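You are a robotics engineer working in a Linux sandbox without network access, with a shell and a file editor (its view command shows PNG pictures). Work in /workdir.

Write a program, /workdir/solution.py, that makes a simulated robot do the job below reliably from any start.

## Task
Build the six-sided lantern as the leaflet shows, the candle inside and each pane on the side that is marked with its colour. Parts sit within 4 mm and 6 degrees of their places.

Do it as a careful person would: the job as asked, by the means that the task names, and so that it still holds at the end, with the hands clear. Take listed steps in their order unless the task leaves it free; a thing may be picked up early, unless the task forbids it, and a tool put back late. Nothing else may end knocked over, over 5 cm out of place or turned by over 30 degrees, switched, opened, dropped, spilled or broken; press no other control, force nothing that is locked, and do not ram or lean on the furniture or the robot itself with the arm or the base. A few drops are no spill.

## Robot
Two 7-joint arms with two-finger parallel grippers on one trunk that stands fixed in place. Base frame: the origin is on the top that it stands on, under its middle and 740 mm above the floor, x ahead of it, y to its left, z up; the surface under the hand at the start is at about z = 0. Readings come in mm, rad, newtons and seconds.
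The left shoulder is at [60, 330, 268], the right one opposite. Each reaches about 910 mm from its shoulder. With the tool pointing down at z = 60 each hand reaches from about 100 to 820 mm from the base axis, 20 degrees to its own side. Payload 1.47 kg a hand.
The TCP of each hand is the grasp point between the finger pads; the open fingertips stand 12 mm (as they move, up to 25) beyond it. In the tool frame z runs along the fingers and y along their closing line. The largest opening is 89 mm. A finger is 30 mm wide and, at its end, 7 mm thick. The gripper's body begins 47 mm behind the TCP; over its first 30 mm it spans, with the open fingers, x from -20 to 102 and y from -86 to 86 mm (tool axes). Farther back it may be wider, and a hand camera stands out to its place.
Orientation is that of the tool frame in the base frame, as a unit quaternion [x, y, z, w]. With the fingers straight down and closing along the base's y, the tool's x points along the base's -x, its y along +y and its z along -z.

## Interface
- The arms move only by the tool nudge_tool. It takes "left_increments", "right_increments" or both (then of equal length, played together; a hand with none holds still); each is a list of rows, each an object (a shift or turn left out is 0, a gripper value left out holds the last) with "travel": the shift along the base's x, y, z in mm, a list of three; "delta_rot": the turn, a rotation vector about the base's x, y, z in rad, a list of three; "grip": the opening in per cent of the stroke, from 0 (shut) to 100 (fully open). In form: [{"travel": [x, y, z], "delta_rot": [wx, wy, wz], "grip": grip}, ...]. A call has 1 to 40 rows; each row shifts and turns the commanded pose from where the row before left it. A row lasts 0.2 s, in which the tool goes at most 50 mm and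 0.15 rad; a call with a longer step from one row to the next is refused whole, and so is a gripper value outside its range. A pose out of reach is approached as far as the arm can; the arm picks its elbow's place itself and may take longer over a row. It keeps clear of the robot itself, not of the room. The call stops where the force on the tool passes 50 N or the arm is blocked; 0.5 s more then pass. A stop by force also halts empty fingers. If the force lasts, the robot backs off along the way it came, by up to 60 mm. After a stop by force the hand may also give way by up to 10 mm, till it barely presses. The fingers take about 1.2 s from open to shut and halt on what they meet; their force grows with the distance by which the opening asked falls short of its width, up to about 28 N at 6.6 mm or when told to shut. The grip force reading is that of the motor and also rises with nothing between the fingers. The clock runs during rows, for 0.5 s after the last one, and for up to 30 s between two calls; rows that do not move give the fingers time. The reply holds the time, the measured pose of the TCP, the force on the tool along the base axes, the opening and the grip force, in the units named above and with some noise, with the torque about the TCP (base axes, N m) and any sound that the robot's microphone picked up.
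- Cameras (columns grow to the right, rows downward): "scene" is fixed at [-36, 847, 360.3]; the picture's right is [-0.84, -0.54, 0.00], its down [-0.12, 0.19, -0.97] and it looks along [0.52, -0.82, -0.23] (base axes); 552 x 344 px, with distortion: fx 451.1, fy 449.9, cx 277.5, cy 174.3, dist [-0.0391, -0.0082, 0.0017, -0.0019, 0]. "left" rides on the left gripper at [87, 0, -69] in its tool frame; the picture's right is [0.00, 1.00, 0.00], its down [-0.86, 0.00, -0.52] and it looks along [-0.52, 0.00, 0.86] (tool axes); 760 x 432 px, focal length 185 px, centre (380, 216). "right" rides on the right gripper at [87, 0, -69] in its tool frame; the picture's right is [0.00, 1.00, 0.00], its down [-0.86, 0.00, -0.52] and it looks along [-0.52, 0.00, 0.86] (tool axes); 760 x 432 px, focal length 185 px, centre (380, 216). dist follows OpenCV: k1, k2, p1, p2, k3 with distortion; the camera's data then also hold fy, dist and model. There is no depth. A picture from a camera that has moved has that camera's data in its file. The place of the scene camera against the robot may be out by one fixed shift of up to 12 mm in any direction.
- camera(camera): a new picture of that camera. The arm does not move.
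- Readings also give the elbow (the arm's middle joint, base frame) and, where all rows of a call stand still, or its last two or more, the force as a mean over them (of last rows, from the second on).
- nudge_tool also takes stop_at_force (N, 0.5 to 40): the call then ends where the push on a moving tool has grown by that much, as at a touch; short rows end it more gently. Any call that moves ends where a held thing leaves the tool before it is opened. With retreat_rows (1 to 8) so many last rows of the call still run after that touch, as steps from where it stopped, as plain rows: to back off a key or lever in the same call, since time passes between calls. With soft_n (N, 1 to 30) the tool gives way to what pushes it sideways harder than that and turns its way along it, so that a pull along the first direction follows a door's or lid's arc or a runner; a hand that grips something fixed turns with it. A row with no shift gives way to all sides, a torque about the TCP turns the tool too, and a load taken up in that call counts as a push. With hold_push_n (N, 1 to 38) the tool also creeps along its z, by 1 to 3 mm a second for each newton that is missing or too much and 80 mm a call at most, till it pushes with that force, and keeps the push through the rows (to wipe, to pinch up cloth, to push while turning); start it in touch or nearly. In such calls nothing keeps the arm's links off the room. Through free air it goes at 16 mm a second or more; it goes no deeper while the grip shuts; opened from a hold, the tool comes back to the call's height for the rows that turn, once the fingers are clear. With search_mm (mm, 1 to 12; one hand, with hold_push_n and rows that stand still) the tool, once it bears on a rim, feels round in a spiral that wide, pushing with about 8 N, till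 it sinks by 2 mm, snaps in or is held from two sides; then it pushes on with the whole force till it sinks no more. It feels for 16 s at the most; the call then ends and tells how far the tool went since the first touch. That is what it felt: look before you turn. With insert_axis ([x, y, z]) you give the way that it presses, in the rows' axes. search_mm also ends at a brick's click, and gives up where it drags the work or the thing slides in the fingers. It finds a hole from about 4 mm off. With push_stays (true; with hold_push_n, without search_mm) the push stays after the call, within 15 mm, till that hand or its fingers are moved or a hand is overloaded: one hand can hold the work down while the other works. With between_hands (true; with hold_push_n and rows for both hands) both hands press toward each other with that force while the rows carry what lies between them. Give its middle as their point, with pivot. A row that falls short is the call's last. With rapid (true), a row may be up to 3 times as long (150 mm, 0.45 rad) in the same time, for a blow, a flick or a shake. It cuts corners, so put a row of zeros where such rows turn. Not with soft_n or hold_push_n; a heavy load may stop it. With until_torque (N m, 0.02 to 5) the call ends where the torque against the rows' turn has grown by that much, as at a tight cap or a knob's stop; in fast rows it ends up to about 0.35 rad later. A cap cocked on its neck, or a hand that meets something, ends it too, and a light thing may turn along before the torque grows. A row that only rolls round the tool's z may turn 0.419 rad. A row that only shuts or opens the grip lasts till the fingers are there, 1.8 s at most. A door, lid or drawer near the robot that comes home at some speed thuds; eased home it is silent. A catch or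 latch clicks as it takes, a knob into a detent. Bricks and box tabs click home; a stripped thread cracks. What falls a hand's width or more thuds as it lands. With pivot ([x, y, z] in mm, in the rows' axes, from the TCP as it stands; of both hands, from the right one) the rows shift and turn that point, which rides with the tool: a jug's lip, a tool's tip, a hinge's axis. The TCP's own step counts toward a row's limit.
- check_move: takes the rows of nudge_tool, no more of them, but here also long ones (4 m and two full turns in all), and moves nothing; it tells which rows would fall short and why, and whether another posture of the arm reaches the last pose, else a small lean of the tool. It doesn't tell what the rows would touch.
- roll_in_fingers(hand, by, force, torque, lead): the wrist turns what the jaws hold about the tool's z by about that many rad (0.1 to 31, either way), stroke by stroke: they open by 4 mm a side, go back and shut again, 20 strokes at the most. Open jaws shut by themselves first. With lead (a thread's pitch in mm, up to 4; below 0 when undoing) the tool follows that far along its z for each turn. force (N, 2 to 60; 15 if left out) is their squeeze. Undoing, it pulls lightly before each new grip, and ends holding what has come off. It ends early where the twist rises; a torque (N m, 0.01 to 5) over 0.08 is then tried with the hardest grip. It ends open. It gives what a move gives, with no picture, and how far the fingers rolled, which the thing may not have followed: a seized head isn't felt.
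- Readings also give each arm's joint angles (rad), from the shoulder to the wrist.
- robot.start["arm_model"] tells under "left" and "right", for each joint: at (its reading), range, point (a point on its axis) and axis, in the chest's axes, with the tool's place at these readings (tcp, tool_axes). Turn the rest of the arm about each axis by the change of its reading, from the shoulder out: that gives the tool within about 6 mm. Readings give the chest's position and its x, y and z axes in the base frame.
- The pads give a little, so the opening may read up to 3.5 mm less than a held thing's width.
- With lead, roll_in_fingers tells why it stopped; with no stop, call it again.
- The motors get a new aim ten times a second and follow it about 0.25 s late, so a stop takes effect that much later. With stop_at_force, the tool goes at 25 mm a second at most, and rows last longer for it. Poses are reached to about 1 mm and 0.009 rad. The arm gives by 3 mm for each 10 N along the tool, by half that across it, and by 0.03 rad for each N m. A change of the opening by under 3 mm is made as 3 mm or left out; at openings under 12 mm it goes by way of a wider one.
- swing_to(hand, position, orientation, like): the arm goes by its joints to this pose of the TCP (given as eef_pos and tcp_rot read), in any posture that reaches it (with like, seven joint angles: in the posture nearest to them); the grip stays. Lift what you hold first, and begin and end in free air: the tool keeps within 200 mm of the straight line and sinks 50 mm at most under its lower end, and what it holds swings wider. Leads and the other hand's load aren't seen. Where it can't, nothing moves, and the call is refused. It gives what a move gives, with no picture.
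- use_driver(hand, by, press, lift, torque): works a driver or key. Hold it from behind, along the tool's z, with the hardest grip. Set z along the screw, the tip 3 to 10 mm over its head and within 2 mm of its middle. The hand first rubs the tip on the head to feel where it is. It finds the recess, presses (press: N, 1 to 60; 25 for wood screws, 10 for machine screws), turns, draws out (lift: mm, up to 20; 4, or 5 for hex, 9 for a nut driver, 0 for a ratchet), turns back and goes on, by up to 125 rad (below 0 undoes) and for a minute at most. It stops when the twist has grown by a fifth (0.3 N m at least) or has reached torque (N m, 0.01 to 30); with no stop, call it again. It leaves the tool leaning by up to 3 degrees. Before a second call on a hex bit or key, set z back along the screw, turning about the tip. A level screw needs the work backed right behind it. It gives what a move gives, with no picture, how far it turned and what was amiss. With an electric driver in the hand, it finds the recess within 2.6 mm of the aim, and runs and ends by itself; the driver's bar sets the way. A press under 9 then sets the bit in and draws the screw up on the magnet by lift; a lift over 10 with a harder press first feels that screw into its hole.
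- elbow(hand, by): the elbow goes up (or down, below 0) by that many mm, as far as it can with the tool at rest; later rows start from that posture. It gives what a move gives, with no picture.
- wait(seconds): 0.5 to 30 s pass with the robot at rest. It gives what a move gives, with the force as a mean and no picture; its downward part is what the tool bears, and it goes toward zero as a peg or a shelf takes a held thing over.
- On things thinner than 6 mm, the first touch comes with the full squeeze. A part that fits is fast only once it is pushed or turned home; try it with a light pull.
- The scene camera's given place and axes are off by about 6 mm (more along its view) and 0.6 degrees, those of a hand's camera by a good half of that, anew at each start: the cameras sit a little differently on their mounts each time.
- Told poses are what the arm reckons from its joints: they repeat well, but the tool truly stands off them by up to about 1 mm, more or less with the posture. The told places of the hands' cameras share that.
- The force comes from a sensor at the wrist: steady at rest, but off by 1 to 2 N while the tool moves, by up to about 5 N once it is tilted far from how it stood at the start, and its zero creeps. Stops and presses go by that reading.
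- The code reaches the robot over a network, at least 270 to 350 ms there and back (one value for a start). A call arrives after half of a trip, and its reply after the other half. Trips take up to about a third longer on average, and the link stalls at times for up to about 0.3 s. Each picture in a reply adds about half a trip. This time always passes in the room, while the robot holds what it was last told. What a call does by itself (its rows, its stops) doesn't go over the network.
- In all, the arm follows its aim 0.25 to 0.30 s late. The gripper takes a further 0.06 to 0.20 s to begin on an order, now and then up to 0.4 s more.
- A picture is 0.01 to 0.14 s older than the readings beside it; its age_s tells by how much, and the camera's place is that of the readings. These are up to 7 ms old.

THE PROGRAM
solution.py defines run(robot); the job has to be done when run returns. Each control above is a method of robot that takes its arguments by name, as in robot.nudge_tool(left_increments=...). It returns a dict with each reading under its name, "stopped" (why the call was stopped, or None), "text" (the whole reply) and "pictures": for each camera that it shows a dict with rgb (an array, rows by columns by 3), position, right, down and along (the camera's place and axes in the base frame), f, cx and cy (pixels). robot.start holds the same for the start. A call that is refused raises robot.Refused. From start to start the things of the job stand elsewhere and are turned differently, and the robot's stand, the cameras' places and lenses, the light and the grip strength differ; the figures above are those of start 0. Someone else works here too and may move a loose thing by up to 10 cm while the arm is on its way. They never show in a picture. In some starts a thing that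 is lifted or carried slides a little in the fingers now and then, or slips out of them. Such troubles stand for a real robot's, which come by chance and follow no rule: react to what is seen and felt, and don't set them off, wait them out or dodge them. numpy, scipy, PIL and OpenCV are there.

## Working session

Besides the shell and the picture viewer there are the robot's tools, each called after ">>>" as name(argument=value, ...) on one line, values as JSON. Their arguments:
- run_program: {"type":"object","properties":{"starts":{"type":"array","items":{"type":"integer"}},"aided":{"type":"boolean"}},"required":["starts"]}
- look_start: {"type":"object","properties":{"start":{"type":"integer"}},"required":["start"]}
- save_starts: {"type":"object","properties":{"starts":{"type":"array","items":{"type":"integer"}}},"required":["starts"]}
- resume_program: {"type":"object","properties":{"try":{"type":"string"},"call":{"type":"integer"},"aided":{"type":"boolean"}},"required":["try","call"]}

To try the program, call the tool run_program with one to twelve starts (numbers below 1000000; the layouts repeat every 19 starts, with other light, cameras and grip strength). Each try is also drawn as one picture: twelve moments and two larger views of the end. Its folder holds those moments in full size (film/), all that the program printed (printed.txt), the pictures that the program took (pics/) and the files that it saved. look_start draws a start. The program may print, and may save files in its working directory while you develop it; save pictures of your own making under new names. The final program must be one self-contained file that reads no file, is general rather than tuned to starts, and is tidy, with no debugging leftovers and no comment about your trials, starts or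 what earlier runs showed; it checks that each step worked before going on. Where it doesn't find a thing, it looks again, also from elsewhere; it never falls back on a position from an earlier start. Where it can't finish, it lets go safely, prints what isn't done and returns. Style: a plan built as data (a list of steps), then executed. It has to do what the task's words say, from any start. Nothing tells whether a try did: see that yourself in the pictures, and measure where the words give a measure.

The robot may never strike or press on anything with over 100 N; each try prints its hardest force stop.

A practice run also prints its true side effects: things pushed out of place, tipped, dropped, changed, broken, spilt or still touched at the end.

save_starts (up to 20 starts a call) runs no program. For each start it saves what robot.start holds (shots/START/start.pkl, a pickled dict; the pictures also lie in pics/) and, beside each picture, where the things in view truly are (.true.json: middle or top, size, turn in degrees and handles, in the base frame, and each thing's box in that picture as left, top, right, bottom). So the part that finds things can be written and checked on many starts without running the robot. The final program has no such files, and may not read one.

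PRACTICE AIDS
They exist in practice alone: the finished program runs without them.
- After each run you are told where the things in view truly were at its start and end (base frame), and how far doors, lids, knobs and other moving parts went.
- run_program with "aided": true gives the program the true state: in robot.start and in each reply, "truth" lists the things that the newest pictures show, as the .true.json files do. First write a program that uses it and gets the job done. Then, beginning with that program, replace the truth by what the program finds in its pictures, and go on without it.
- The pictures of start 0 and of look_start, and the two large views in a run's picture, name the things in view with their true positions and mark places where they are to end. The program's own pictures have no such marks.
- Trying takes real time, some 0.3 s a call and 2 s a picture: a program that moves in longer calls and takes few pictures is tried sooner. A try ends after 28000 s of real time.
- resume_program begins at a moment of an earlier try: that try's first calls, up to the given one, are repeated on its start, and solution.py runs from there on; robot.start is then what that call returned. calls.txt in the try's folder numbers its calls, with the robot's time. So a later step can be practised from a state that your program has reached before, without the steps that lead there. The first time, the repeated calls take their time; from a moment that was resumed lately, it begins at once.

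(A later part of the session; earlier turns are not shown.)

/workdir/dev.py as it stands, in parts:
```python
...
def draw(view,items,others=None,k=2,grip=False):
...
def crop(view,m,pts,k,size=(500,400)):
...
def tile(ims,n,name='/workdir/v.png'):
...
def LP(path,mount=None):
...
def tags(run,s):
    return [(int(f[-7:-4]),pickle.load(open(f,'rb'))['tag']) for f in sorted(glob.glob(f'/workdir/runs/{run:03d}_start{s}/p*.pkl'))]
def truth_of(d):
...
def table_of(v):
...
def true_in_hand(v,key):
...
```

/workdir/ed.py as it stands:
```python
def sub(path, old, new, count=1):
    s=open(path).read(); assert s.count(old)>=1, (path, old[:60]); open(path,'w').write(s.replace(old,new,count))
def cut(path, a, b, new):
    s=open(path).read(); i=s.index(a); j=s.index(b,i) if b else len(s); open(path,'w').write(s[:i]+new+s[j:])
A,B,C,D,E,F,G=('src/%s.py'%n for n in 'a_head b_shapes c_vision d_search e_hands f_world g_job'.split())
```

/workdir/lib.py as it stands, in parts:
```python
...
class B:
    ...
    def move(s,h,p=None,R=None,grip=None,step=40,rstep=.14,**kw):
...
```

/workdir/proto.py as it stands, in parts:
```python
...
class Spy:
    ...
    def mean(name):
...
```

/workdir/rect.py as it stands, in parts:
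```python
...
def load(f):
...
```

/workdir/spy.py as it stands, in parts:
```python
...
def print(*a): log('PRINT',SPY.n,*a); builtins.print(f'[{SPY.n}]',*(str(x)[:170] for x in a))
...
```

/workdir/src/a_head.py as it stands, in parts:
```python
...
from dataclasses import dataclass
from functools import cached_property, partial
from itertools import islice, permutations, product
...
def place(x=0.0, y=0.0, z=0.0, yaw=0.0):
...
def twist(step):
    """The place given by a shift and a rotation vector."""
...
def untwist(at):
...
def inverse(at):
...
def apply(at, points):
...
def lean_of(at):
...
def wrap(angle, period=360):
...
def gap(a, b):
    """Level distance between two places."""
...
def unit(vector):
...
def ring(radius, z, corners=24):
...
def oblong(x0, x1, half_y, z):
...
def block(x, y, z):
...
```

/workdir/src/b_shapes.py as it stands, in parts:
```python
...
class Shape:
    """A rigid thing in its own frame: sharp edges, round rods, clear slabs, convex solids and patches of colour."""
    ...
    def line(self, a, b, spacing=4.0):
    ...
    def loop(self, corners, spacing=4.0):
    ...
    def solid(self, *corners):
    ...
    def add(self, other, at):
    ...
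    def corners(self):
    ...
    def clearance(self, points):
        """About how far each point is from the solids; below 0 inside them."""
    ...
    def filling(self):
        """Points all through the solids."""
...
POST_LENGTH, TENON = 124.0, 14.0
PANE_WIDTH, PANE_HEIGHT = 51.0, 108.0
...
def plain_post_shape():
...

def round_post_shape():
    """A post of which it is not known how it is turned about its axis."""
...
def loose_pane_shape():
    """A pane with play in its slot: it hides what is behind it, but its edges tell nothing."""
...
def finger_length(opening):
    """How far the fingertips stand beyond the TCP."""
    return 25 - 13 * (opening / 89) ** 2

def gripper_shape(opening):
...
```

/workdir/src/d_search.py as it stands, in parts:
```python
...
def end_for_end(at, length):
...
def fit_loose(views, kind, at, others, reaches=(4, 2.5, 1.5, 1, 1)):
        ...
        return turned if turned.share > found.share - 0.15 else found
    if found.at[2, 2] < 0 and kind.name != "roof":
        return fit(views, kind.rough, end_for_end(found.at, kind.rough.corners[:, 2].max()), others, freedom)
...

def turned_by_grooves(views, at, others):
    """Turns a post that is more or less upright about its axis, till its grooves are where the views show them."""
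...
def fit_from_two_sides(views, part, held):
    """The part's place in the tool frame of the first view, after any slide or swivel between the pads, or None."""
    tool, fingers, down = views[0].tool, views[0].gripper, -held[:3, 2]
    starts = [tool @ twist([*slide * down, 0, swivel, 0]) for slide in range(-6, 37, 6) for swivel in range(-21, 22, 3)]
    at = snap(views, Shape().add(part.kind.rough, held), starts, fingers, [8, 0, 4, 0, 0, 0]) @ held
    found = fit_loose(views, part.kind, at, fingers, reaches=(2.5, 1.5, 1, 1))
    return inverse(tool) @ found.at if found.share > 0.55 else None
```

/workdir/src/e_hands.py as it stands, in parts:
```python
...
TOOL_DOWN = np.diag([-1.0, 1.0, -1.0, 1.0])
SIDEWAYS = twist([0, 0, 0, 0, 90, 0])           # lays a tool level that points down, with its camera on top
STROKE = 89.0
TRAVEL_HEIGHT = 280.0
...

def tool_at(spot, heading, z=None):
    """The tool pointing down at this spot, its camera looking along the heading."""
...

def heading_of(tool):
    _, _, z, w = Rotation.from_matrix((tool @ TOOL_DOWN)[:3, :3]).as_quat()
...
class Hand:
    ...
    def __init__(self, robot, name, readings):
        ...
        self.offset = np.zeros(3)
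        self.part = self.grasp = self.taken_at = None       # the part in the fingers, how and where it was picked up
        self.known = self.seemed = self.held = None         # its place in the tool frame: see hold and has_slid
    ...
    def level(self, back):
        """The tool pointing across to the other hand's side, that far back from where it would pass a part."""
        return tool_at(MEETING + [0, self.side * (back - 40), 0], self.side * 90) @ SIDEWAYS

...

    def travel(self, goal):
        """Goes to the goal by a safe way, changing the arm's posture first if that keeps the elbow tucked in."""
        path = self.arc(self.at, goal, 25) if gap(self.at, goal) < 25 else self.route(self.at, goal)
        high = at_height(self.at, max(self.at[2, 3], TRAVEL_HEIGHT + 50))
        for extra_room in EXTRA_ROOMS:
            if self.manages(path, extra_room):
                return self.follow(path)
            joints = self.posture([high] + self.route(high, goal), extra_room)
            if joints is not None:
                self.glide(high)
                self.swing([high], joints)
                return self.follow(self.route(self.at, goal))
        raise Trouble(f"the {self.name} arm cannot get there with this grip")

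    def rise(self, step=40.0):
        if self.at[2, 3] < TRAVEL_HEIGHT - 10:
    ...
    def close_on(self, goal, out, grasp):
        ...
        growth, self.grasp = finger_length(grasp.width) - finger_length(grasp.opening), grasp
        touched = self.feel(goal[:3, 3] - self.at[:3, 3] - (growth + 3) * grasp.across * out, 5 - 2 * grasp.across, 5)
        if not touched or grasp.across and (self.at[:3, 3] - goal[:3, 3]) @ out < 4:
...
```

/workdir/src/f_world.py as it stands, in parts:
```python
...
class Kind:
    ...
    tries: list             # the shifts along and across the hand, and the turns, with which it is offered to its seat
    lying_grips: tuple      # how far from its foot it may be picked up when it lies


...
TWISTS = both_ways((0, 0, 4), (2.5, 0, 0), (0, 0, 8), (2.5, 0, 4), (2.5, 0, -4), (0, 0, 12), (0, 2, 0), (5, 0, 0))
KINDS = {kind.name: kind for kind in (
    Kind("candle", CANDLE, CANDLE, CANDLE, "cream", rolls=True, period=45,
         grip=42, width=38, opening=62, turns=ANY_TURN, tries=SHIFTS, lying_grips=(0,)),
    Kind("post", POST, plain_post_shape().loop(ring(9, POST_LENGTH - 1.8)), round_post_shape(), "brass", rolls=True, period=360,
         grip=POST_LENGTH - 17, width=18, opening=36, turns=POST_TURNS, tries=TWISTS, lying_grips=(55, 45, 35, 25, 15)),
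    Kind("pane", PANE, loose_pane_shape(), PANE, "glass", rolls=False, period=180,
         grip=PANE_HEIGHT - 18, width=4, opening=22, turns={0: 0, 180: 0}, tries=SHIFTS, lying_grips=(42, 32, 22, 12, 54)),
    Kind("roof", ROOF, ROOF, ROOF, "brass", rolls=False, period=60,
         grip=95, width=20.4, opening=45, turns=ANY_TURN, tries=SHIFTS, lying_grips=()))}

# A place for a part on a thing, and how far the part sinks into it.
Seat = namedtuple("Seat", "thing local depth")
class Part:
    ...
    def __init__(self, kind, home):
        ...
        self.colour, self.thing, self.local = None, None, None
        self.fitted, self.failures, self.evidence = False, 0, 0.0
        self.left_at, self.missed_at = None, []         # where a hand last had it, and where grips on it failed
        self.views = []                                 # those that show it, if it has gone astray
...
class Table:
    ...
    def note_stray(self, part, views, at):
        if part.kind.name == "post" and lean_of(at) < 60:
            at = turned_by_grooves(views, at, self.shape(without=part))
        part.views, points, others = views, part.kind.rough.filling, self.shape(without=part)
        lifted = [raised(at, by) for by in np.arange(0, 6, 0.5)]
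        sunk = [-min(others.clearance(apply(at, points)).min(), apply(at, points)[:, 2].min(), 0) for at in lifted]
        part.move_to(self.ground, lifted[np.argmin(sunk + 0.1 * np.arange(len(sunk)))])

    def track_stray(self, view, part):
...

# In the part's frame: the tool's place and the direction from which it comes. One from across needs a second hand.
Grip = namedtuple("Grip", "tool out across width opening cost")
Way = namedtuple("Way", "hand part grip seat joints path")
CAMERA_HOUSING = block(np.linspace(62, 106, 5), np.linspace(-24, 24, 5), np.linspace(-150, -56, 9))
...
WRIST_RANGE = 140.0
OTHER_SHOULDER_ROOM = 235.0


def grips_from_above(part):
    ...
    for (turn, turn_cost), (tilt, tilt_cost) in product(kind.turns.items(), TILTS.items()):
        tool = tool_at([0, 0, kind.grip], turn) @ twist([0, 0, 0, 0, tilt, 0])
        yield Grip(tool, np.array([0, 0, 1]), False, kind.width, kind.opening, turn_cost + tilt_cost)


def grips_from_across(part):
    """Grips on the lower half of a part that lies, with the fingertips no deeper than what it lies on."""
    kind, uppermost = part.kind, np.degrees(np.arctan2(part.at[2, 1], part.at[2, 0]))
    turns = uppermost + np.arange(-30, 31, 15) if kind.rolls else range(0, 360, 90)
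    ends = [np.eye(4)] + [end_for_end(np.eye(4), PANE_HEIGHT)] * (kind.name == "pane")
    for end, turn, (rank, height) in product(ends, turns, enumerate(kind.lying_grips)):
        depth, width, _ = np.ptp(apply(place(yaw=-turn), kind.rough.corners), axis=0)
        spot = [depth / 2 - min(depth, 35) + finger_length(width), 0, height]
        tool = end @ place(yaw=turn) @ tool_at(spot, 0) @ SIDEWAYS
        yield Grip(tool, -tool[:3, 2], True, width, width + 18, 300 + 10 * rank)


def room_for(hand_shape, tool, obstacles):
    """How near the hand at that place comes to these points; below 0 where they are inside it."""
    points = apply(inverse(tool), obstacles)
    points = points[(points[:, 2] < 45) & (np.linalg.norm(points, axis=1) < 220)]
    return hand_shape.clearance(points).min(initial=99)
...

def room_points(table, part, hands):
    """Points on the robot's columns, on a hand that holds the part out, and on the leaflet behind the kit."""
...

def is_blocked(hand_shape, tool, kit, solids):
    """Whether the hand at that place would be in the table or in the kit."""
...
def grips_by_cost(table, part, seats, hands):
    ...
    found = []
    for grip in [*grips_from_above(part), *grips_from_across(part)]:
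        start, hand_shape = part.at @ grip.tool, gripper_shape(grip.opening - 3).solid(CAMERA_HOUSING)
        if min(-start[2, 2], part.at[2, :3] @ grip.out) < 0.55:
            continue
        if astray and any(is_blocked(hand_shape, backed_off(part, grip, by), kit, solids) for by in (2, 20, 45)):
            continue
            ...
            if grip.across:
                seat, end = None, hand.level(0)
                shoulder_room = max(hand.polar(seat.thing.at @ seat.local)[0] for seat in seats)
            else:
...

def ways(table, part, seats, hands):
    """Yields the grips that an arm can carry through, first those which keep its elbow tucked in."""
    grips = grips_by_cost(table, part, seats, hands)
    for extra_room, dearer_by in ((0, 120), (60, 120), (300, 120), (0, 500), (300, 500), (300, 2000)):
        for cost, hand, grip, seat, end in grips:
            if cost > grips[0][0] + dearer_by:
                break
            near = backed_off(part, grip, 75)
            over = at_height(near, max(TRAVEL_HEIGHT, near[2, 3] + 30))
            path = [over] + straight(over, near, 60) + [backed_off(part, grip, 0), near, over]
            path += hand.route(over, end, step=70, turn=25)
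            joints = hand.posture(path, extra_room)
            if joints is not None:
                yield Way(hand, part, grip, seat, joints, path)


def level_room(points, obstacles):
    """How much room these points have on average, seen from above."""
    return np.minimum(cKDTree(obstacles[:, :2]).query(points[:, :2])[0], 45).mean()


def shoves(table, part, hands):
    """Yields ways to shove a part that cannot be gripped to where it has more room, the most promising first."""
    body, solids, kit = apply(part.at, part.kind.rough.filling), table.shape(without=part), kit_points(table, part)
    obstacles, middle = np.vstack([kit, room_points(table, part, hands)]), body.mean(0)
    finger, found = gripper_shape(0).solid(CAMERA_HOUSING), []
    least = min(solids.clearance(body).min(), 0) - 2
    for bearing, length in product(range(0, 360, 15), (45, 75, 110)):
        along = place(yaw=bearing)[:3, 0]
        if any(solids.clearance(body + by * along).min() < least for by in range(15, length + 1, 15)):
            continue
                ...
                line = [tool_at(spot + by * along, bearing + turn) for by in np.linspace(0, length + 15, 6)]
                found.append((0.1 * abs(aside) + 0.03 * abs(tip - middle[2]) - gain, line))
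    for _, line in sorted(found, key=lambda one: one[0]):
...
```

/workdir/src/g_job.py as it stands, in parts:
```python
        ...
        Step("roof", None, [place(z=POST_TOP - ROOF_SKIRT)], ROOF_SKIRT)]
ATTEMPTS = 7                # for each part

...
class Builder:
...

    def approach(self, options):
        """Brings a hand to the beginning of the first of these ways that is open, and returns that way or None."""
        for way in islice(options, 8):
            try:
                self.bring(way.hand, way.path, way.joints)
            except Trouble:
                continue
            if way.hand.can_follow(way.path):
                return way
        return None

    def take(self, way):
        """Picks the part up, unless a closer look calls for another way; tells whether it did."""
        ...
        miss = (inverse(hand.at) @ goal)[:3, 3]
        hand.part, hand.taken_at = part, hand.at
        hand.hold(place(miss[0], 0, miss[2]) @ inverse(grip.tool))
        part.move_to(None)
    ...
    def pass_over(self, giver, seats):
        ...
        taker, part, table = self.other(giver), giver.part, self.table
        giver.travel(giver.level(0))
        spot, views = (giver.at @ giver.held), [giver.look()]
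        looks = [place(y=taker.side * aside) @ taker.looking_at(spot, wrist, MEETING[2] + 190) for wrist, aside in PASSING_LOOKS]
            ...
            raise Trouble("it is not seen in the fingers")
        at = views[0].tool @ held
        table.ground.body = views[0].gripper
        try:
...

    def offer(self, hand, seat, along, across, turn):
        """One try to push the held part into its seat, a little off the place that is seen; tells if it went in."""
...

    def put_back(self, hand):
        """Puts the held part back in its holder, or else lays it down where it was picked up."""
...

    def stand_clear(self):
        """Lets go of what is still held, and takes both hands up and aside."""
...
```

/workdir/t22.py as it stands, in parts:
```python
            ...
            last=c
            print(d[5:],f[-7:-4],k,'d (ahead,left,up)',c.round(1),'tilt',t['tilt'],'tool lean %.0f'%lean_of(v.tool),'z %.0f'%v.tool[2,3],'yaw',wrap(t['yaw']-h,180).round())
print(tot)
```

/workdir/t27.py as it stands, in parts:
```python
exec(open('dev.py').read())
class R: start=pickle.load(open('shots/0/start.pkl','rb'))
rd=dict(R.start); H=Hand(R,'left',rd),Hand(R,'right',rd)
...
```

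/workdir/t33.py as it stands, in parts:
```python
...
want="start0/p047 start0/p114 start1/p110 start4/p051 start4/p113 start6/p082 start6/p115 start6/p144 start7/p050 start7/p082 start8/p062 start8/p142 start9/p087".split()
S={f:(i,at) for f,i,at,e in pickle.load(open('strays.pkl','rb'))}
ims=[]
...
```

View /workdir/v.png

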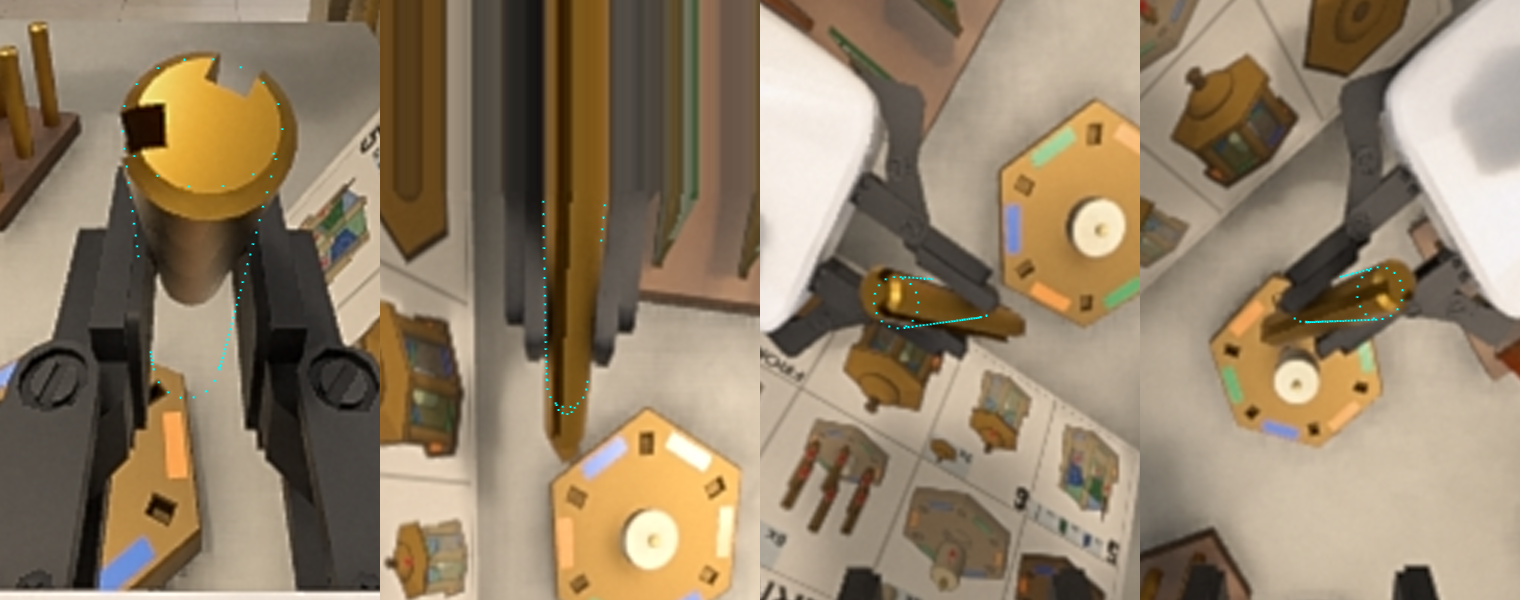

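```bash
cd /workdir && cp -r src src_v24 && cat > e1.py <<'EOF'
exec(open('/workdir/ed.py').read())
# finger length
sub(B,"    return 25 - 13 * (opening / 89) ** 2","    return np.sqrt(55 ** 2 - (opening / 2 - 8) ** 2) - 29.5")
# fit from two sides
cut(D,"    tool, fingers, down = views[0].tool","",'''    tool, fingers, down = views[0].tool, views[0].gripper, -held[:3, 2]
    shape, starts = Shape().add(part.kind.rough, held), [tool]
    for swivels in np.arange(-21, 22, 3).reshape(3, -1):
        trials = [tool @ twist([*slide * down, 0, swivel, 0]) for slide in range(-6, 37, 6) for swivel in swivels]
        starts.append(snap(views, shape, trials, fingers, [8, 0, 4, 0, 0, 0]))
    fits = [fit_loose(views, part.kind, at @ held, fingers, reaches=(2.5, 1.5, 1, 1)) for at in starts]
    found = max(fits, key=lambda found: found.share)
    return inverse(tool) @ found.at if found.share > 0.55 else None
''')
sub(D,"    if found.at[2, 2] < 0 and kind.name","    if found.at[2, 2] < -0.5 and kind.name")
sub(D,'''def turned_by_grooves(''','''def levelled(views, kind, at, others):
    """A part mostly rests on a straight edge, so one that is nearly level is made so if the views allow it."""
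    def refit(at):
        return fit(views, kind.rough, at, others, np.array([3, 3, 3, 0, 0, 0]), reaches=(1.5, 1, 1))

    found, middle = refit(at), place(*apply(at, kind.rough.filling.mean(0)))
    for axis in (2,) if kind.rolls else (0, 2):
        edge = found.at[:3, axis]
        if abs(edge[2]) < 0.15:
            tip = np.degrees(np.arcsin(edge[2])) * unit(np.cross([0, 0, 1], edge))
            level = refit(middle @ twist([0, 0, 0, *tip]) @ inverse(middle) @ found.at)
            found = level if level.share > found.share - 0.04 else found
    return found.at


def turned_by_grooves(''')
sub(F,'''        if part.kind.name == "post" and lean_of(at) < 60:
            at = turned_by_grooves(views, at, self.shape(without=part))
        part.views, points, others = views, part.kind.rough.filling, self.shape(without=part)
''','''        part.views, points, others = views, part.kind.rough.filling, self.shape(without=part)
        at = levelled(views, part.kind, at, others)
        if part.kind.name == "post" and lean_of(at) < 60:
            at = turned_by_grooves(views, at, others)
''')
EOF
python3 e1.py; cat > t37.py <<'EOF'
exec(open('dev.py').read())
import re
MID=dict(post=62,pane=54,candle=34,roof=51); KEY=dict(post='post',pane='pane',candle='votive',roof='roof')
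for d in sorted(glob.glob('runs/02[45]_start*'))+[x for a in sys.argv[1:] for x in sorted(glob.glob(f'runs/{a}_start*'))]:
    F=sorted(glob.glob(d+'/p*.pkl'),key=lambda f:int(re.findall(r'p(\d+).pkl',f)[0])); groups=[]; last=None
    for f in F:
        t=pickle.load(open(f,'rb'))['tag'].split('<')[0]
        if t in('inspect','pass_over'):
            if last!=t or len(groups[-1])==(2 if t=='inspect' else 4): groups.append([])
            groups[-1].append(f)
        last=t
    for g in groups:
        V=[LP(f) for f in g]; s=V[0].rec['state']; T=table_of(V[0])
        if s['part'] is None: continue
        part=T.parts[s['part']]; h=fit_from_two_sides(V,part,s['as_taken'])
        if h is None: print(g[0],'NONE'); continue
        at=V[0].tool@h; c=apply(at,[0,0,MID[part.kind.name]])
        t=min([t for v in V for t in v.rec['truth'] if t['name'].endswith(KEY[part.kind.name])],key=lambda t:np.linalg.norm(c-t['centre']))
        print(g[0][5:],len(V),part.kind.name,(c-t['centre']).round(1),'%.1f'%lean_of(at),t['tilt'])
EOF
python3 t37.py
```

```text
024_start0/p148.pkl 4 post [-0.2 -1.8 -1.1] 0.8 1
024_start0/p237.pkl 4 post [-0.2 -1.1 -1.8] 0.5 1
024_start0/p350.pkl 4 post [ 0.3 -1.7 -1.2] 0.3 1
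024_start0/p458.pkl 2 pane [-0.2 -1.5 -0.2] 0.2 0
024_start0/p625.pkl 4 pane [-0.5 -0.9 -0.7] 1.2 2
024_start0/p653.pkl 2 pane [-0.4 -1.8 -1. ] 0.6 0
024_start0/p662.pkl 2 pane [-0.3 -1.6 -0.1] 0.6 1
024_start0/p735.pkl 4 pane [-0.7  0.3 -0.2] 0.6 1
024_start4/p207.pkl 4 post [0.6 1.1 0. ] 1.6 1
024_start4/p422.pkl 2 pane [1.1 2.  1. ] 0.2 0
024_start4/p546.pkl 2 pane [0.4 1.5 0.5] 0.6 1
024_start4/p555.pkl 2 pane [0.3 1.6 1.3] 0.3 0
024_start4/p622.pkl 4 pane [ 1.2 -0.2 -0.1] 0.6 179
024_start7/p049.pkl 2 candle [-0.3  0.2  0.9] 0.8 0
024_start7/p108.pkl 4 post [-0.9  1.6 -0.4] 0.5 0
024_start7/p350.pkl 2 pane [-0.3  1.2  0.5] 0.7 0
025_start1/p263.pkl 4 post [-0.2 -1.2 -1.4] 0.0 0
025_start1/p620.pkl 4 pane [-1.2  0.2 -0.5] 0.4 179
025_start5/p241.pkl 4 post [1.5 1.2 0.5] 2.2 2
025_start5/p406.pkl 4 pane [ 0.5 -0.1  0.2] 1.0 179
025_start5/p462.pkl 2 pane [0.2 0.1 1. ] 0.2 1
025_start5/p575.pkl 4 pane [ 1.3  1.2 -1.4] 4.2 5
025_start5/p657.pkl 2 pane [0.5 0.3 0.3] 0.9 0
025_start6/p103.pkl 4 post [ 1.7  1.1 -1.4] 0.9 1
025_start6/p475.pkl 4 pane [-0.  -0.6 -2. ] 0.9 180
runs/025_start8/p122.pkl NONE
025_start9/p159.pkl 4 post [-0.1 -0.5 -0.7] 2.6 3
```

```bash
cd /workdir && cat > t36.py <<'EOF'
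exec(open('dev.py').read())
V=[LP(f) for f in sorted(glob.glob('runs/025_start8/p*.pkl')) if 119<int(f[-7:-4])<=129]
s=V[0].rec['state']; held=s['held']; T=table_of(V[0]); part=T.parts[s['part']]
print(true_in_hand(V[0],'post'), apply(V[0].tool@held,[0,0,62]),untwist(V[0].mount),untwist(V[1].mount))
tool,fingers,down=V[0].tool,V[0].gripper,-held[:3,2]
f=fit_loose(V,part.kind,tool@held,fingers,reaches=(2.5,1.5,1,1)); print(apply(f.at,[0,0,62]),lean_of(f.at),f.share,f.count)
for v in V: r=fit([v],part.kind.rough,f.at,fingers,np.full(6,0.01),reaches=(1,)); print(r.share,r.count)
tile([crop(v,draw(v,[(part.kind.rough,f.at)],fingers,4),apply(f.at,[0,0,80]),4,(380,700)) for v in V],4)
EOF
python3 t36.py
```

```text
{'name': 'lantern post', 'centre': [419.0, 54.0, 254.0], 'size': [18.0, 18.0, 124.0], 'yaw': -50.0, 'tilt': 35, 'foot_top_z': [196.0, 312.0]} [420.27  55.07 257.24] [-1.33  1.26  3.9   0.   -0.13 -0.28] [-0.2  -0.03 -3.65 -0.05  0.44  0.24]
[419.13  55.39 260.89] 0.5451958591823874 0.36220472440944884 254
0.29850746268656714 67
0.4444444444444444 63
0.3559322033898305 59
0.265625 64
```

View /workdir/v.png

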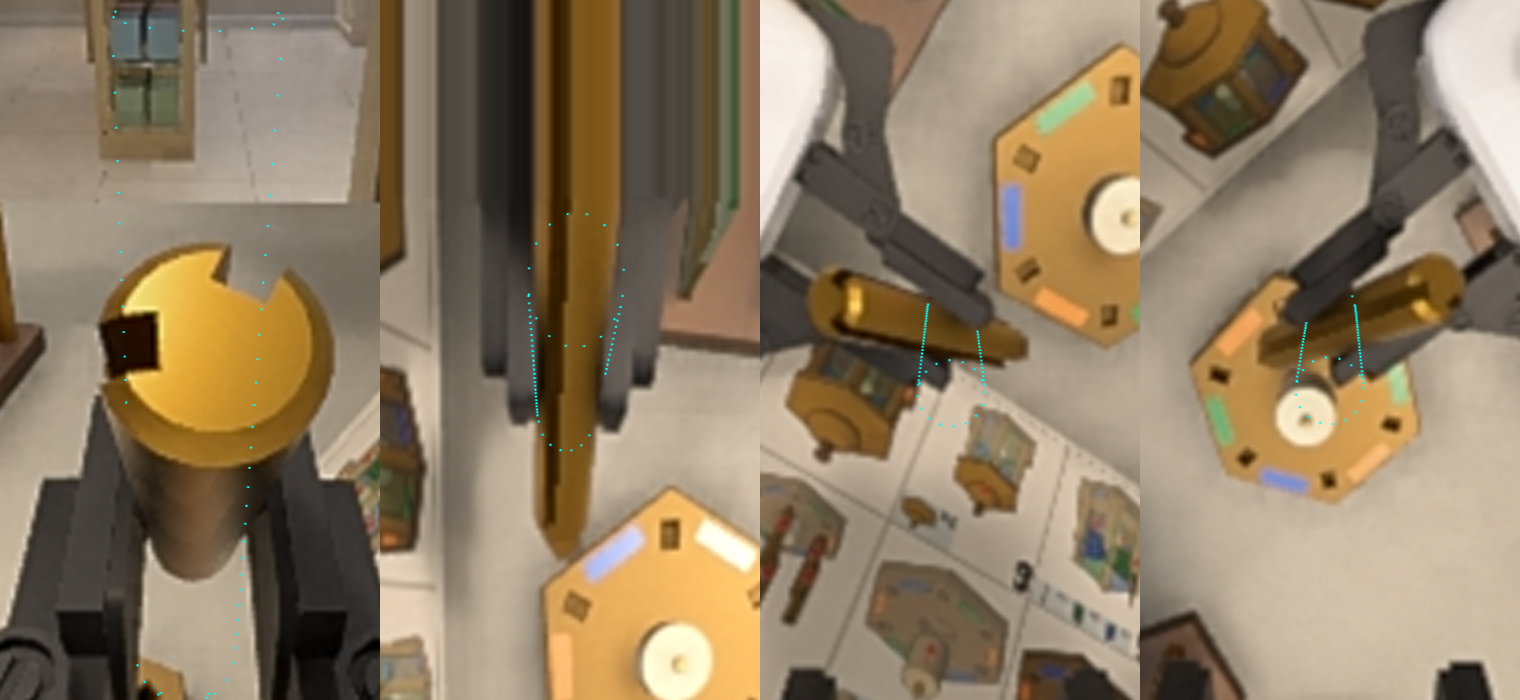

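```bash
cd /workdir && cat > e2.py <<'EOF'
exec(open('/workdir/ed.py').read())
sub(D,"np.arange(-21, 22, 3).reshape(3, -1)","np.array_split(np.arange(-45, 46, 3), 5)")

# ---- hands
sub(E,'''def tool_at(spot''','''class NoWay(Trouble):
    """As things stand, a move cannot even be begun."""


def tool_at(spot''')
cut(E,"    def travel(self, goal):","    def rise(",'''    def travel(self, goal):
        """Goes to the goal by a safe way, changing the arm's posture if that keeps the elbow tucked in."""
        path = self.arc(self.at, goal, 25) if gap(self.at, goal) < 25 else self.route(self.at, goal)
        high, over = (at_height(at, max(at[2, 3], TRAVEL_HEIGHT + 50)) for at in (self.at, goal))
        for extra_room in EXTRA_ROOMS:
            if self.manages(path, extra_room):
                return self.follow(path)
            joints = self.posture([over] + straight(over, goal), extra_room)
            if joints is not None:
                self.glide(high)
                self.swing([over], joints)
                return self.glide(goal)
        raise Trouble(f"the {self.name} arm cannot get there with this grip")

''')
sub(E,"(growth + 3) * grasp.across * out","(growth + 5) * grasp.across * out")
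sub(E,'''        self.part = self.grasp = self.taken_at = None       # the part in the fingers, how and where it was picked up''',
'''        self.part = self.grasp = None                       # the part in the fingers, and how it was picked up''')

# ---- world
sub(F,'''    lying_grips: tuple      # how far from its foot it may be picked up when it lies
''','''    lying_grips: range      # how far from its foot it may be picked up when it lies
    low_grip: float         # up to where such a grip leaves room for the other hand
''')
cut(F,'KINDS = {','# A place for a part','''KINDS = {kind.name: kind for kind in (
    Kind("candle", CANDLE, CANDLE, CANDLE, "cream", rolls=True, period=45, grip=42, width=38, opening=62,
         turns=ANY_TURN, tries=SHIFTS, lying_grips=range(0, 45, 11), low_grip=0),
    Kind("post", POST, standing_post_shape(), round_post_shape(), "brass", rolls=True, period=360, grip=107, width=18,
         opening=36, turns=POST_TURNS, tries=TWISTS, lying_grips=range(11, 122, 11), low_grip=55),
    Kind("pane", PANE, loose_pane_shape(), PANE, "glass", rolls=False, period=180, grip=90, width=4, opening=22,
         turns={0: 0, 180: 0}, tries=SHIFTS, lying_grips=range(0, 111, 11), low_grip=44),
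    Kind("roof", ROOF, ROOF, ROOF, "brass", rolls=False, period=60, grip=95, width=20.4, opening=45,
         turns=ANY_TURN, tries=SHIFTS, lying_grips=range(0), low_grip=0))}

''')
sub(B,'''def round_post_shape():''','''def standing_post_shape():
    return plain_post_shape().loop(ring(9, POST_LENGTH - 1.8))


def round_post_shape():''')
sub(F,'''        self.fitted, self.failures, self.evidence = False, 0, 0.0
''','''        self.fitted, self.in_doubt, self.failures, self.evidence = False, False, 0, 0.0
''')
cut(F,"# In the part's frame: the tool","Way = namedtuple",'''# In the part's frame: the tool's place and the direction from which it comes. A grip from across does not get the
# part into a seat: it either passes it to the other hand, or only lays it down where there is more room.
Grip = namedtuple("Grip", "tool out across passes width opening cost")
''')
sub(F,"yield Grip(tool, np.array([0, 0, 1]), False, kind.width","yield Grip(tool, np.array([0, 0, 1]), False, False, kind.width")
cut(F,"def grips_from_across(part):","def room_for(",'''def grips_from_across(part):
    """Grips on a part that lies, with the fingertips no deeper than what it lies on."""
    kind = part.kind
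    for reverse, height, tilt, play in product((False, True), kind.lying_grips, (0, 20, 40, -20), (18, 9)):
        end = end_for_end(np.eye(4), kind.rough.corners[:, 2].max()) if reverse else np.eye(4)
        passes = tilt == 0 and height <= kind.low_grip and (kind.name == "pane" or not reverse)
        cost = 300 + 300 * (not passes) + abs(height - kind.low_grip) + 2 * abs(tilt) + 8 * (18 - play)
        x, y, _ = (part.at @ end)[2, :3]
        for turn in np.degrees(np.arctan2(y, x)) + np.arange(-30, 31, 15) if kind.rolls else range(0, 360, 90):
            depth, width, _ = np.ptp(apply(place(yaw=-turn), kind.rough.corners), axis=0)
            tips = [depth / 2 - min(depth, 35) + 16 * abs(np.sin(np.radians(tilt))), 0, height]
            tool = end @ place(yaw=turn) @ tool_at(tips, 0) @ SIDEWAYS @ nodded(tilt) @ place(z=-finger_length(width))
            yield Grip(tool, -tool[:3, 2], True, passes, width, width + play, cost)


''')
sub(F,"tool_at([0, 0, kind.grip], turn) @ twist([0, 0, 0, 0, tilt, 0])","tool_at([0, 0, kind.grip], turn) @ nodded(tilt)")
sub(E,'''def heading_of(''','''def nodded(angle):
    """Turns the tool about the line along which its fingers close, lifting its camera."""
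    return twist([0, 0, 0, 0, angle, 0])


def heading_of(''')
sub(E,"SIDEWAYS = twist([0, 0, 0, 0, 90, 0])           # lays a tool level that points down, with its camera on top\n","")
sub(E,"self.side * 90) @ SIDEWAYS","self.side * 90) @ nodded(90)")
sub(F,"@ SIDEWAYS @ nodded(tilt)","@ nodded(90 + tilt)")
cut(F,"def room_points(","def is_blocked(",'''def robot_points(hands):
    """Points on the robot's columns."""
    columns = [(*hand.shoulder, 70) for hand in hands] + [(0, 0, 45)]
    return np.vstack([ring(radius, z) + [x, y, 0] for x, y, radius in columns for z in range(10, 340, 25)])


def room_points(table, part, hands):
    """Points on the robot, on a hand that holds the part out, and on the leaflet behind the kit."""
    points = [robot_points(hands)] + [apply(hand.at, CAMERA_HOUSING) for hand in hands if hand.part]
    for at, reach in ((part.at, 100 if part.kind.name == "roof" else 55), (table.plinth.at, 105)):
        wall = block([max(at[0, 3] + reach, LEAFLET_FOOT)], at[1, 3] + np.arange(-150, 151, 20), range(0, 260, 20))
        points.append(wall + np.outer(wall[:, 2], [0.5, 0, 0]))
    return np.vstack(points)


''')
sub(F,"OTHER_SHOULDER_ROOM = 235.0\n","OTHER_SHOULDER_ROOM = 235.0\nLEAFLET_FOOT = 480.0        # the leaflet stands at least this far ahead\n")
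sub(F,'''    for grip in [*grips_from_above(part), *grips_from_across(part)]:
        start, hand_shape = part.at @ grip.tool, gripper_shape(grip.opening - 3).solid(CAMERA_HOUSING)
        if min(-start[2, 2], part.at[2, :3] @ grip.out) < 0.55:
            continue
''','''    for grip in [*grips_from_above(part), *grips_from_across(part)]:
        start, hand_shape = part.at @ grip.tool, whole_hand(round(grip.opening) - 3)
        if min(-start[2, 2], part.at[2, :3] @ grip.out) < 0.55:
            continue
''')
sub(F,'''def room_for(''','''@cache
def whole_hand(opening):
    return gripper_shape(opening).solid(CAMERA_HOUSING)


def room_for(''')
sub(A,"from functools import cached_property","from functools import cache, cached_property")
sub(F,"finger, found = gripper_shape(0).solid(CAMERA_HOUSING), []","finger, found = whole_hand(0), []")
sub(F,"seat, end = None, hand.level(0)\n","seat, end = None, hand.level(0) if grip.passes else at_height(start, TRAVEL_HEIGHT)\n")
cut(F,"def ways(table","def level_room(",'''def ways(table, part, seats, hands):
    """Yields the grips that an arm can carry through, with a liking for those which keep its elbow tucked in."""
    trials = sorted(product(grips_by_cost(table, part, seats, hands), EXTRA_ROOMS), key=lambda one: one[0][0] + 2 * one[1])
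    for (cost, hand, grip, seat, end), extra_room in trials[:400]:
        near = backed_off(part, grip, 75)
        over = at_height(near, max(TRAVEL_HEIGHT, near[2, 3] + 30))
        path = [over] + straight(over, near, 60) + [backed_off(part, grip, 0), near, over]
        path += hand.route(over, end, step=70, turn=25)
        joints = hand.posture(path, extra_room) if cost < 2500 else None
        if joints is not None:
            yield Way(hand, part, grip, seat, joints, path)


def clear_places(table, hand, hands):
    """Places for the tool at which the part that it holds rests on the table, the roomiest first."""
    x, _, z = hand.held[:3, 2]
    nod = nodded(wrap(np.degrees(np.arctan2(z, x)) + 90 * (not hand.grasp.across), 180))
    load = np.vstack([apply(hand.held, hand.part.kind.rough.filling[::4]), whole_hand(round(hand.grasp.opening)).corners])
    obstacles, found = cKDTree(np.vstack([kit_points(table, hand.part), robot_points(hands)])[:, :2]), []
    for radius, azimuth, wrist in product(range(240, 560, 20), range(-40, 80, 5), range(-90, 91, 30)):
        spot = hand.shoulder + radius * place(yaw=-hand.side * azimuth)[:2, 0]
        tool = tool_at(spot, 180 + wrist - hand.side * azimuth, 0) @ nod
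        points = apply(tool, load)
        if 170 < points[:, 0].min() and points[:, 0].max() < LEAFLET_FOOT:
            room = min(obstacles.query(points[:, :2])[0].min(), 45)
            found.append((0.02 * gap(tool, hand.at) + 0.03 * abs(wrist) - room, raised(tool, -points[:, 2].min())))
    return [tool for _, tool in sorted(found, key=lambda one: one[0])]


''')
sub(F,'''                found.append((0.1 * abs(aside) + 0.03 * abs(tip - middle[2]) - gain, line))''',
'''                tried = sum(gap(line[0], at) < 20 for at in part.missed_at)
                found.append((0.1 * abs(aside) + 0.03 * abs(tip - middle[2]) + 30 * tried - gain, line))''')

# ---- job
sub(G,"ATTEMPTS = 7                # for each part","MOVES = 30                  # the most that are spent on one step")
cut(G,"    def approach(self","    def take(",'''    def approach(self, options):
        """Brings a hand to the beginning of the first of these ways that is open, and returns that way."""
        for way in islice(options, 8):
            with suppress(Trouble):
                self.bring(way.hand, way.path, way.joints)
                if way.hand.can_follow(way.path):
                    return way
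        raise NoWay("no hand gets at it")

''')
sub(G,"        hand.part, hand.taken_at = part, hand.at\n","        hand.part, part.in_doubt = part, True\n")
sub(G,"        giver.travel(giver.level(0))\n","        self.make_room(giver, [giver.level(0)])\n        giver.travel(giver.level(130))\n        giver.glide(giver.level(0))\n")
cut(G,"        at = views[0].tool @ held\n","    def offer(",'''        giver.hold(held)
        at, table.ground.body = views[0].tool @ held, views[0].gripper
        with suppress(NoWay):
            table.note_stray(part, views, end_for_end(at, PANE_HEIGHT) if part.colour and at[2, 2] < 0 else at)
            for _ in range(3):
                way = self.approach(way for way in ways(table, part, seats, self.hands) if way.seat)
                if self.take(way):
                    table.ground.body = Shape()
                    return way
        raise Trouble("the other hand cannot take it")

''')
cut(G,"    def put_back(self","    def stand_clear(",'''    def lay_down(self, hand):
        """Sets the held part down on the table where it has most room."""
        for goal in clear_places(self.table, hand, self.hands)[:100:10]:
            with suppress(Trouble):
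                self.make_room(hand, [goal])
                hand.travel(raised(goal, 50))
                break
        if hand.holds():
            hand.feel_down(hand.at[2, 3], 4, 4)
        hand.let_go()

    def free_hands(self):
        """Leaves both hands empty, upright and above the kit. A held part goes back to its holder if it can."""
        self.table.ground.body = Shape()
        for hand in sorted(self.hands, key=lambda hand: hand.part is not None):
            if hand.part:
                hand.part.move_to(None)
            if hand.part and hand.holds() and not hand.grasp.across:
                with suppress(Trouble):
                    self.make_room(hand, [hand.part.home.thing.at])
                    self.put(hand, hand.part.home)
            if hand.part and hand.holds():
                self.lay_down(hand)
            elif hand.part:
                hand.let_go()
            hand.withdraw()
            hand.rise(step=15)

    def look_for(self, part, seats):
        """Finds out where a part is after a mishap: back in its holder, in one of its seats, or astray."""
        self.free_hands()
        spot = part.left_at = part.middle if part.thing else part.left_at
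        seats = [part.home] + [seat for seat in seats if gap(spot, seat.thing.at @ seat.local) < 40]
        views = self.look_round(spot)
        if not (views and self.table.find_seated(views, part, seats)):
            for look_outs in LOOK_OUTS:
                views += [view for _, view in self.look_over(look_outs)]
                if self.table.find_seated(views, part, seats) or self.table.find_stray(views, part, seats):
                    break
        part.in_doubt = False

    def fetch(self, part, seats):
        """Takes a part to one of the seats, or at least out of a tight spot."""
        way = self.approach(ways(self.table, part, seats, self.hands))
        if self.take(way):
            way = self.pass_over(way.hand, seats) if way.grip.passes else way
            if way.seat:
                self.put(way.hand, way.seat)
                self.confirm(way.hand, part)

    def shove(self, part):
        """Shoves a stray part gently with shut fingers to where it has more room."""
        way = self.approach(shoves(self.table, part, self.hands))
        hand, start, end = way.hand, way.path[1], way.path[-2]
        part.in_doubt = True
        part.missed_at.append(start)
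        hand.glide(at_height(start, 170), opening=0)
        hand.settle(at_height(start, 165), within=1.0)
        if hand.feel_down(hand.at[2, 3] - start[2, 3] + 3, 4, 4):
            hand.shift([0, 0, 1], 1)
        along = end[:3, 3] - start[:3, 3]
        hand.feel(along, 4, 4)
        hand.shift(-6 * unit(along), 3)

    def moves(self, part, step, turn):
        """Yields what may be done next with a part, each with its rank.

        The steps take their turns, but a part gone astray comes first. If it is hemmed in on its holder, the others
        there do.
        """
        seats, astray = self.table.free_seats(step), part.thing is self.table.ground
        if part.in_doubt or astray or not part.thing:
            yield (-1 if part.in_doubt else 4,), part, partial(self.look_for, part, seats)
        if part.thing:
            nearness = min(hand.polar(part.at)[0] for hand in self.hands)
            yield (0 if astray else 2, turn, part.failures, nearness), part, partial(self.fetch, part, seats)
        if astray:
            yield (3 if gap(part.middle, part.home.thing.at) < 80 else 1,), part, partial(self.shove, part)

    def make_move(self, moves):
        """Makes the best of the moves for which there is a way, and returns the part that it concerned."""
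        for _, part, act in sorted(moves, key=lambda move: move[0]):
            try:
                act()
            except NoWay:
                continue
            except Trouble as trouble:
                print(f"{name_of(part.colour, part.kind.name)}: {trouble}")
                part.in_doubt = True
            return part
        raise Trouble("no hand gets at the next part")

    def advance(self, steps):
        """Works at these steps till one is done, and returns it."""
        step_of = {part: step for step in steps[::-1] for part in self.table.spare(step.kind, step.colour)}
        for _ in range(MOVES):
            part = self.make_move(move for part, step in step_of.items() for move in self.moves(part, step, steps.index(step)))
            if part.fitted:
                return step_of[part]
            part.failures += 1
        raise Trouble(f"no {steps[0].kind} can be got into its place")

''')
EOF
python3 e2.py && grep -n "SIDEWAYS\|taken_at" src/*.py; cat > t31.py <<'EOF'
exec(open('dev.py').read())
import time,re
class R: start=pickle.load(open('shots/0/start.pkl','rb'))
rd=dict(R.start); H=Hand(R,'left',rd),Hand(R,'right',rd)
C=[(f,i,at) for f,i,at,err in pickle.load(open('strays.pkl','rb')) if err<8]
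for run,s,n in ((24,7,408),(24,4,479),(24,0,512),(25,1,118),(25,10,92),(25,10,205),(25,2,0),(25,3,0),(25,9,0),(25,6,385)):
    for f in sorted(glob.glob(f'runs/{run:03d}_start{s}/p*.pkl'))[::1 if n else -1]:
        if int(f[-7:-4])>=n:
            T=table_of(LP(f))
            if T.ground.parts: p=T.ground.parts[0]; C.append((f,T.parts.index(p),p.at)); break
ims=[]; cnt={}
for f,i,at in C:
    v=LP(f); T=table_of(v); part=T.parts[i]
    pts=part.kind.rough.filling; oth=T.shape(without=part)
    lifted=[raised(at,by) for by in np.arange(0,6,.5)]
    sunk=[-min(oth.clearance(apply(a,pts)).min(),apply(a,pts)[:,2].min(),0) for a in lifted]
    part.move_to(T.ground,lifted[np.argmin(sunk+0.1*np.arange(len(sunk)))])
    st=[s for s in PLAN if s.kind==part.kind.name and s.colour==part.colour][0]
    seats=[Seat(T.plinth,a,st.depth) for a in st.seats][:1]
    t0=time.time(); w=next(ways(T,part,seats,H),None)
    how='none'
    if w: how='direct' if w.seat else 'pass' if w.grip.passes else 'move'
    else:
        w=next(shoves(T,part,H),None); how='shove' if w else 'none'
    cnt[how]=cnt.get(how,0)+1
    if how in('direct','pass'): continue
    print(f[5:],part.kind.name,part.middle[:3,3].round(),'lean %.0f'%lean_of(at),how,w and w.hand.name,w and w.grip and (w.grip.cost,round(lean_of(part.at@w.grip.tool))),'%.1fs'%(time.time()-t0))
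    m=np.full((250,250,3),255,np.uint8); c=part.middle[:3,3]
    P=lambda p:np.int32(np.c_[125-(p[:,1]-c[1])*0.8,125-(p[:,0]-c[0])*0.8])
    for q in P(np.vstack([kit_points(T,part),robot_points(H)])): cv2.circle(m,tuple(q.tolist()),1,(90,90,90))
    for q in P(apply(part.at,part.kind.rough.filling)): cv2.circle(m,tuple(q.tolist()),1,(0,160,0))
    if how=='shove':
        for a,col in ((w.path[1],(0,0,255)),(w.path[-2],(255,0,0))): cv2.polylines(m,[P(apply(a,oblong(-16,16,9.5,0)))],True,col)
    if how=='move':
        for c0,_ in whole_hand(round(w.grip.opening)).solids: cv2.polylines(m,[cv2.convexHull(P(apply(part.at@w.grip.tool,c0)))],True,(255,0,255))
    cv2.putText(m,f[5:-4]+' '+how,(2,14),0,0.45,(0,0,255),1); ims.append(m)
print(cnt); tile(ims,6)
EOF
time python3 t31.py
```

```text
023_start0/p047.pkl post [270. 210.  34.] lean 88 move left (706, 18) 1.1s
023_start0/p114.pkl pane [357.  39.  14.] lean 89 shove left None 0.5s
023_start1/p048.pkl post [ 10. 215.  10.] lean 90 move left (673, 20) 1.3s
023_start1/p110.pkl pane [318.  51.  13.] lean 86 shove left None 0.5s
023_start3/p174.pkl post [298. 140.  12.] lean 90 move left (666, 0) 1.2s
023_start4/p051.pkl post [311. 262.  32.] lean 88 move left (785, 42) 1.2s
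023_start4/p113.pkl pane [ 266. -183.   27.] lean 87 none None None 3.9s
023_start6/p082.pkl pane [ 354. -149.   19.] lean 70 move right (640, 0) 0.4s
023_start6/p115.pkl pane [ 321. -135.   14.] lean 80 move right (651, 12) 0.4s
023_start6/p144.pkl pane [ 305. -234.   28.] lean 89 move right (684, 24) 0.3s
023_start7/p050.pkl post [311. -71.   9.] lean 90 move right (633, 0) 1.3s
023_start7/p082.pkl pane [ 455. -384.    4.] lean 90 shove right None 0.7s
023_start8/p142.pkl pane [375.  25.  17.] lean 81 move left (745, 32) 0.2s
023_start9/p087.pkl pane [ 361. -240.   70.] lean 30 move right (724, 52) 0.3s
023_start9/p184.pkl post [244. 126.  19.] lean 77 move left (622, 13) 1.3s
024_start7/p408.pkl pane [ 393. -249.   67.] lean 36 move right (695, 34) 0.3s
024_start4/p479.pkl pane [347. -32.  78.] lean 8 move right (691, 44) 0.2s
024_start0/p512.pkl pane [ 427. -127.   27.] lean 89 none None None 0.7s
025_start1/p122.pkl post [275. 318.  31.] lean 90 move left (666, 0) 1.4s
025_start10/p096.pkl post [263. 206.  23.] lean 75 move left (644, 15) 1.4s
025_start10/p210.pkl post [281. 213.  11.] lean 90 move left (644, 0) 1.2s
025_start9/p344.pkl post [378.  61.  32.] lean 89 move left (724, 47) 1.3s
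{'move': 17, 'pass': 24, 'shove': 3, 'direct': 8, 'none': 2}
real	0m47.566s
user	0m47.712s
sys	0m0.076s
```

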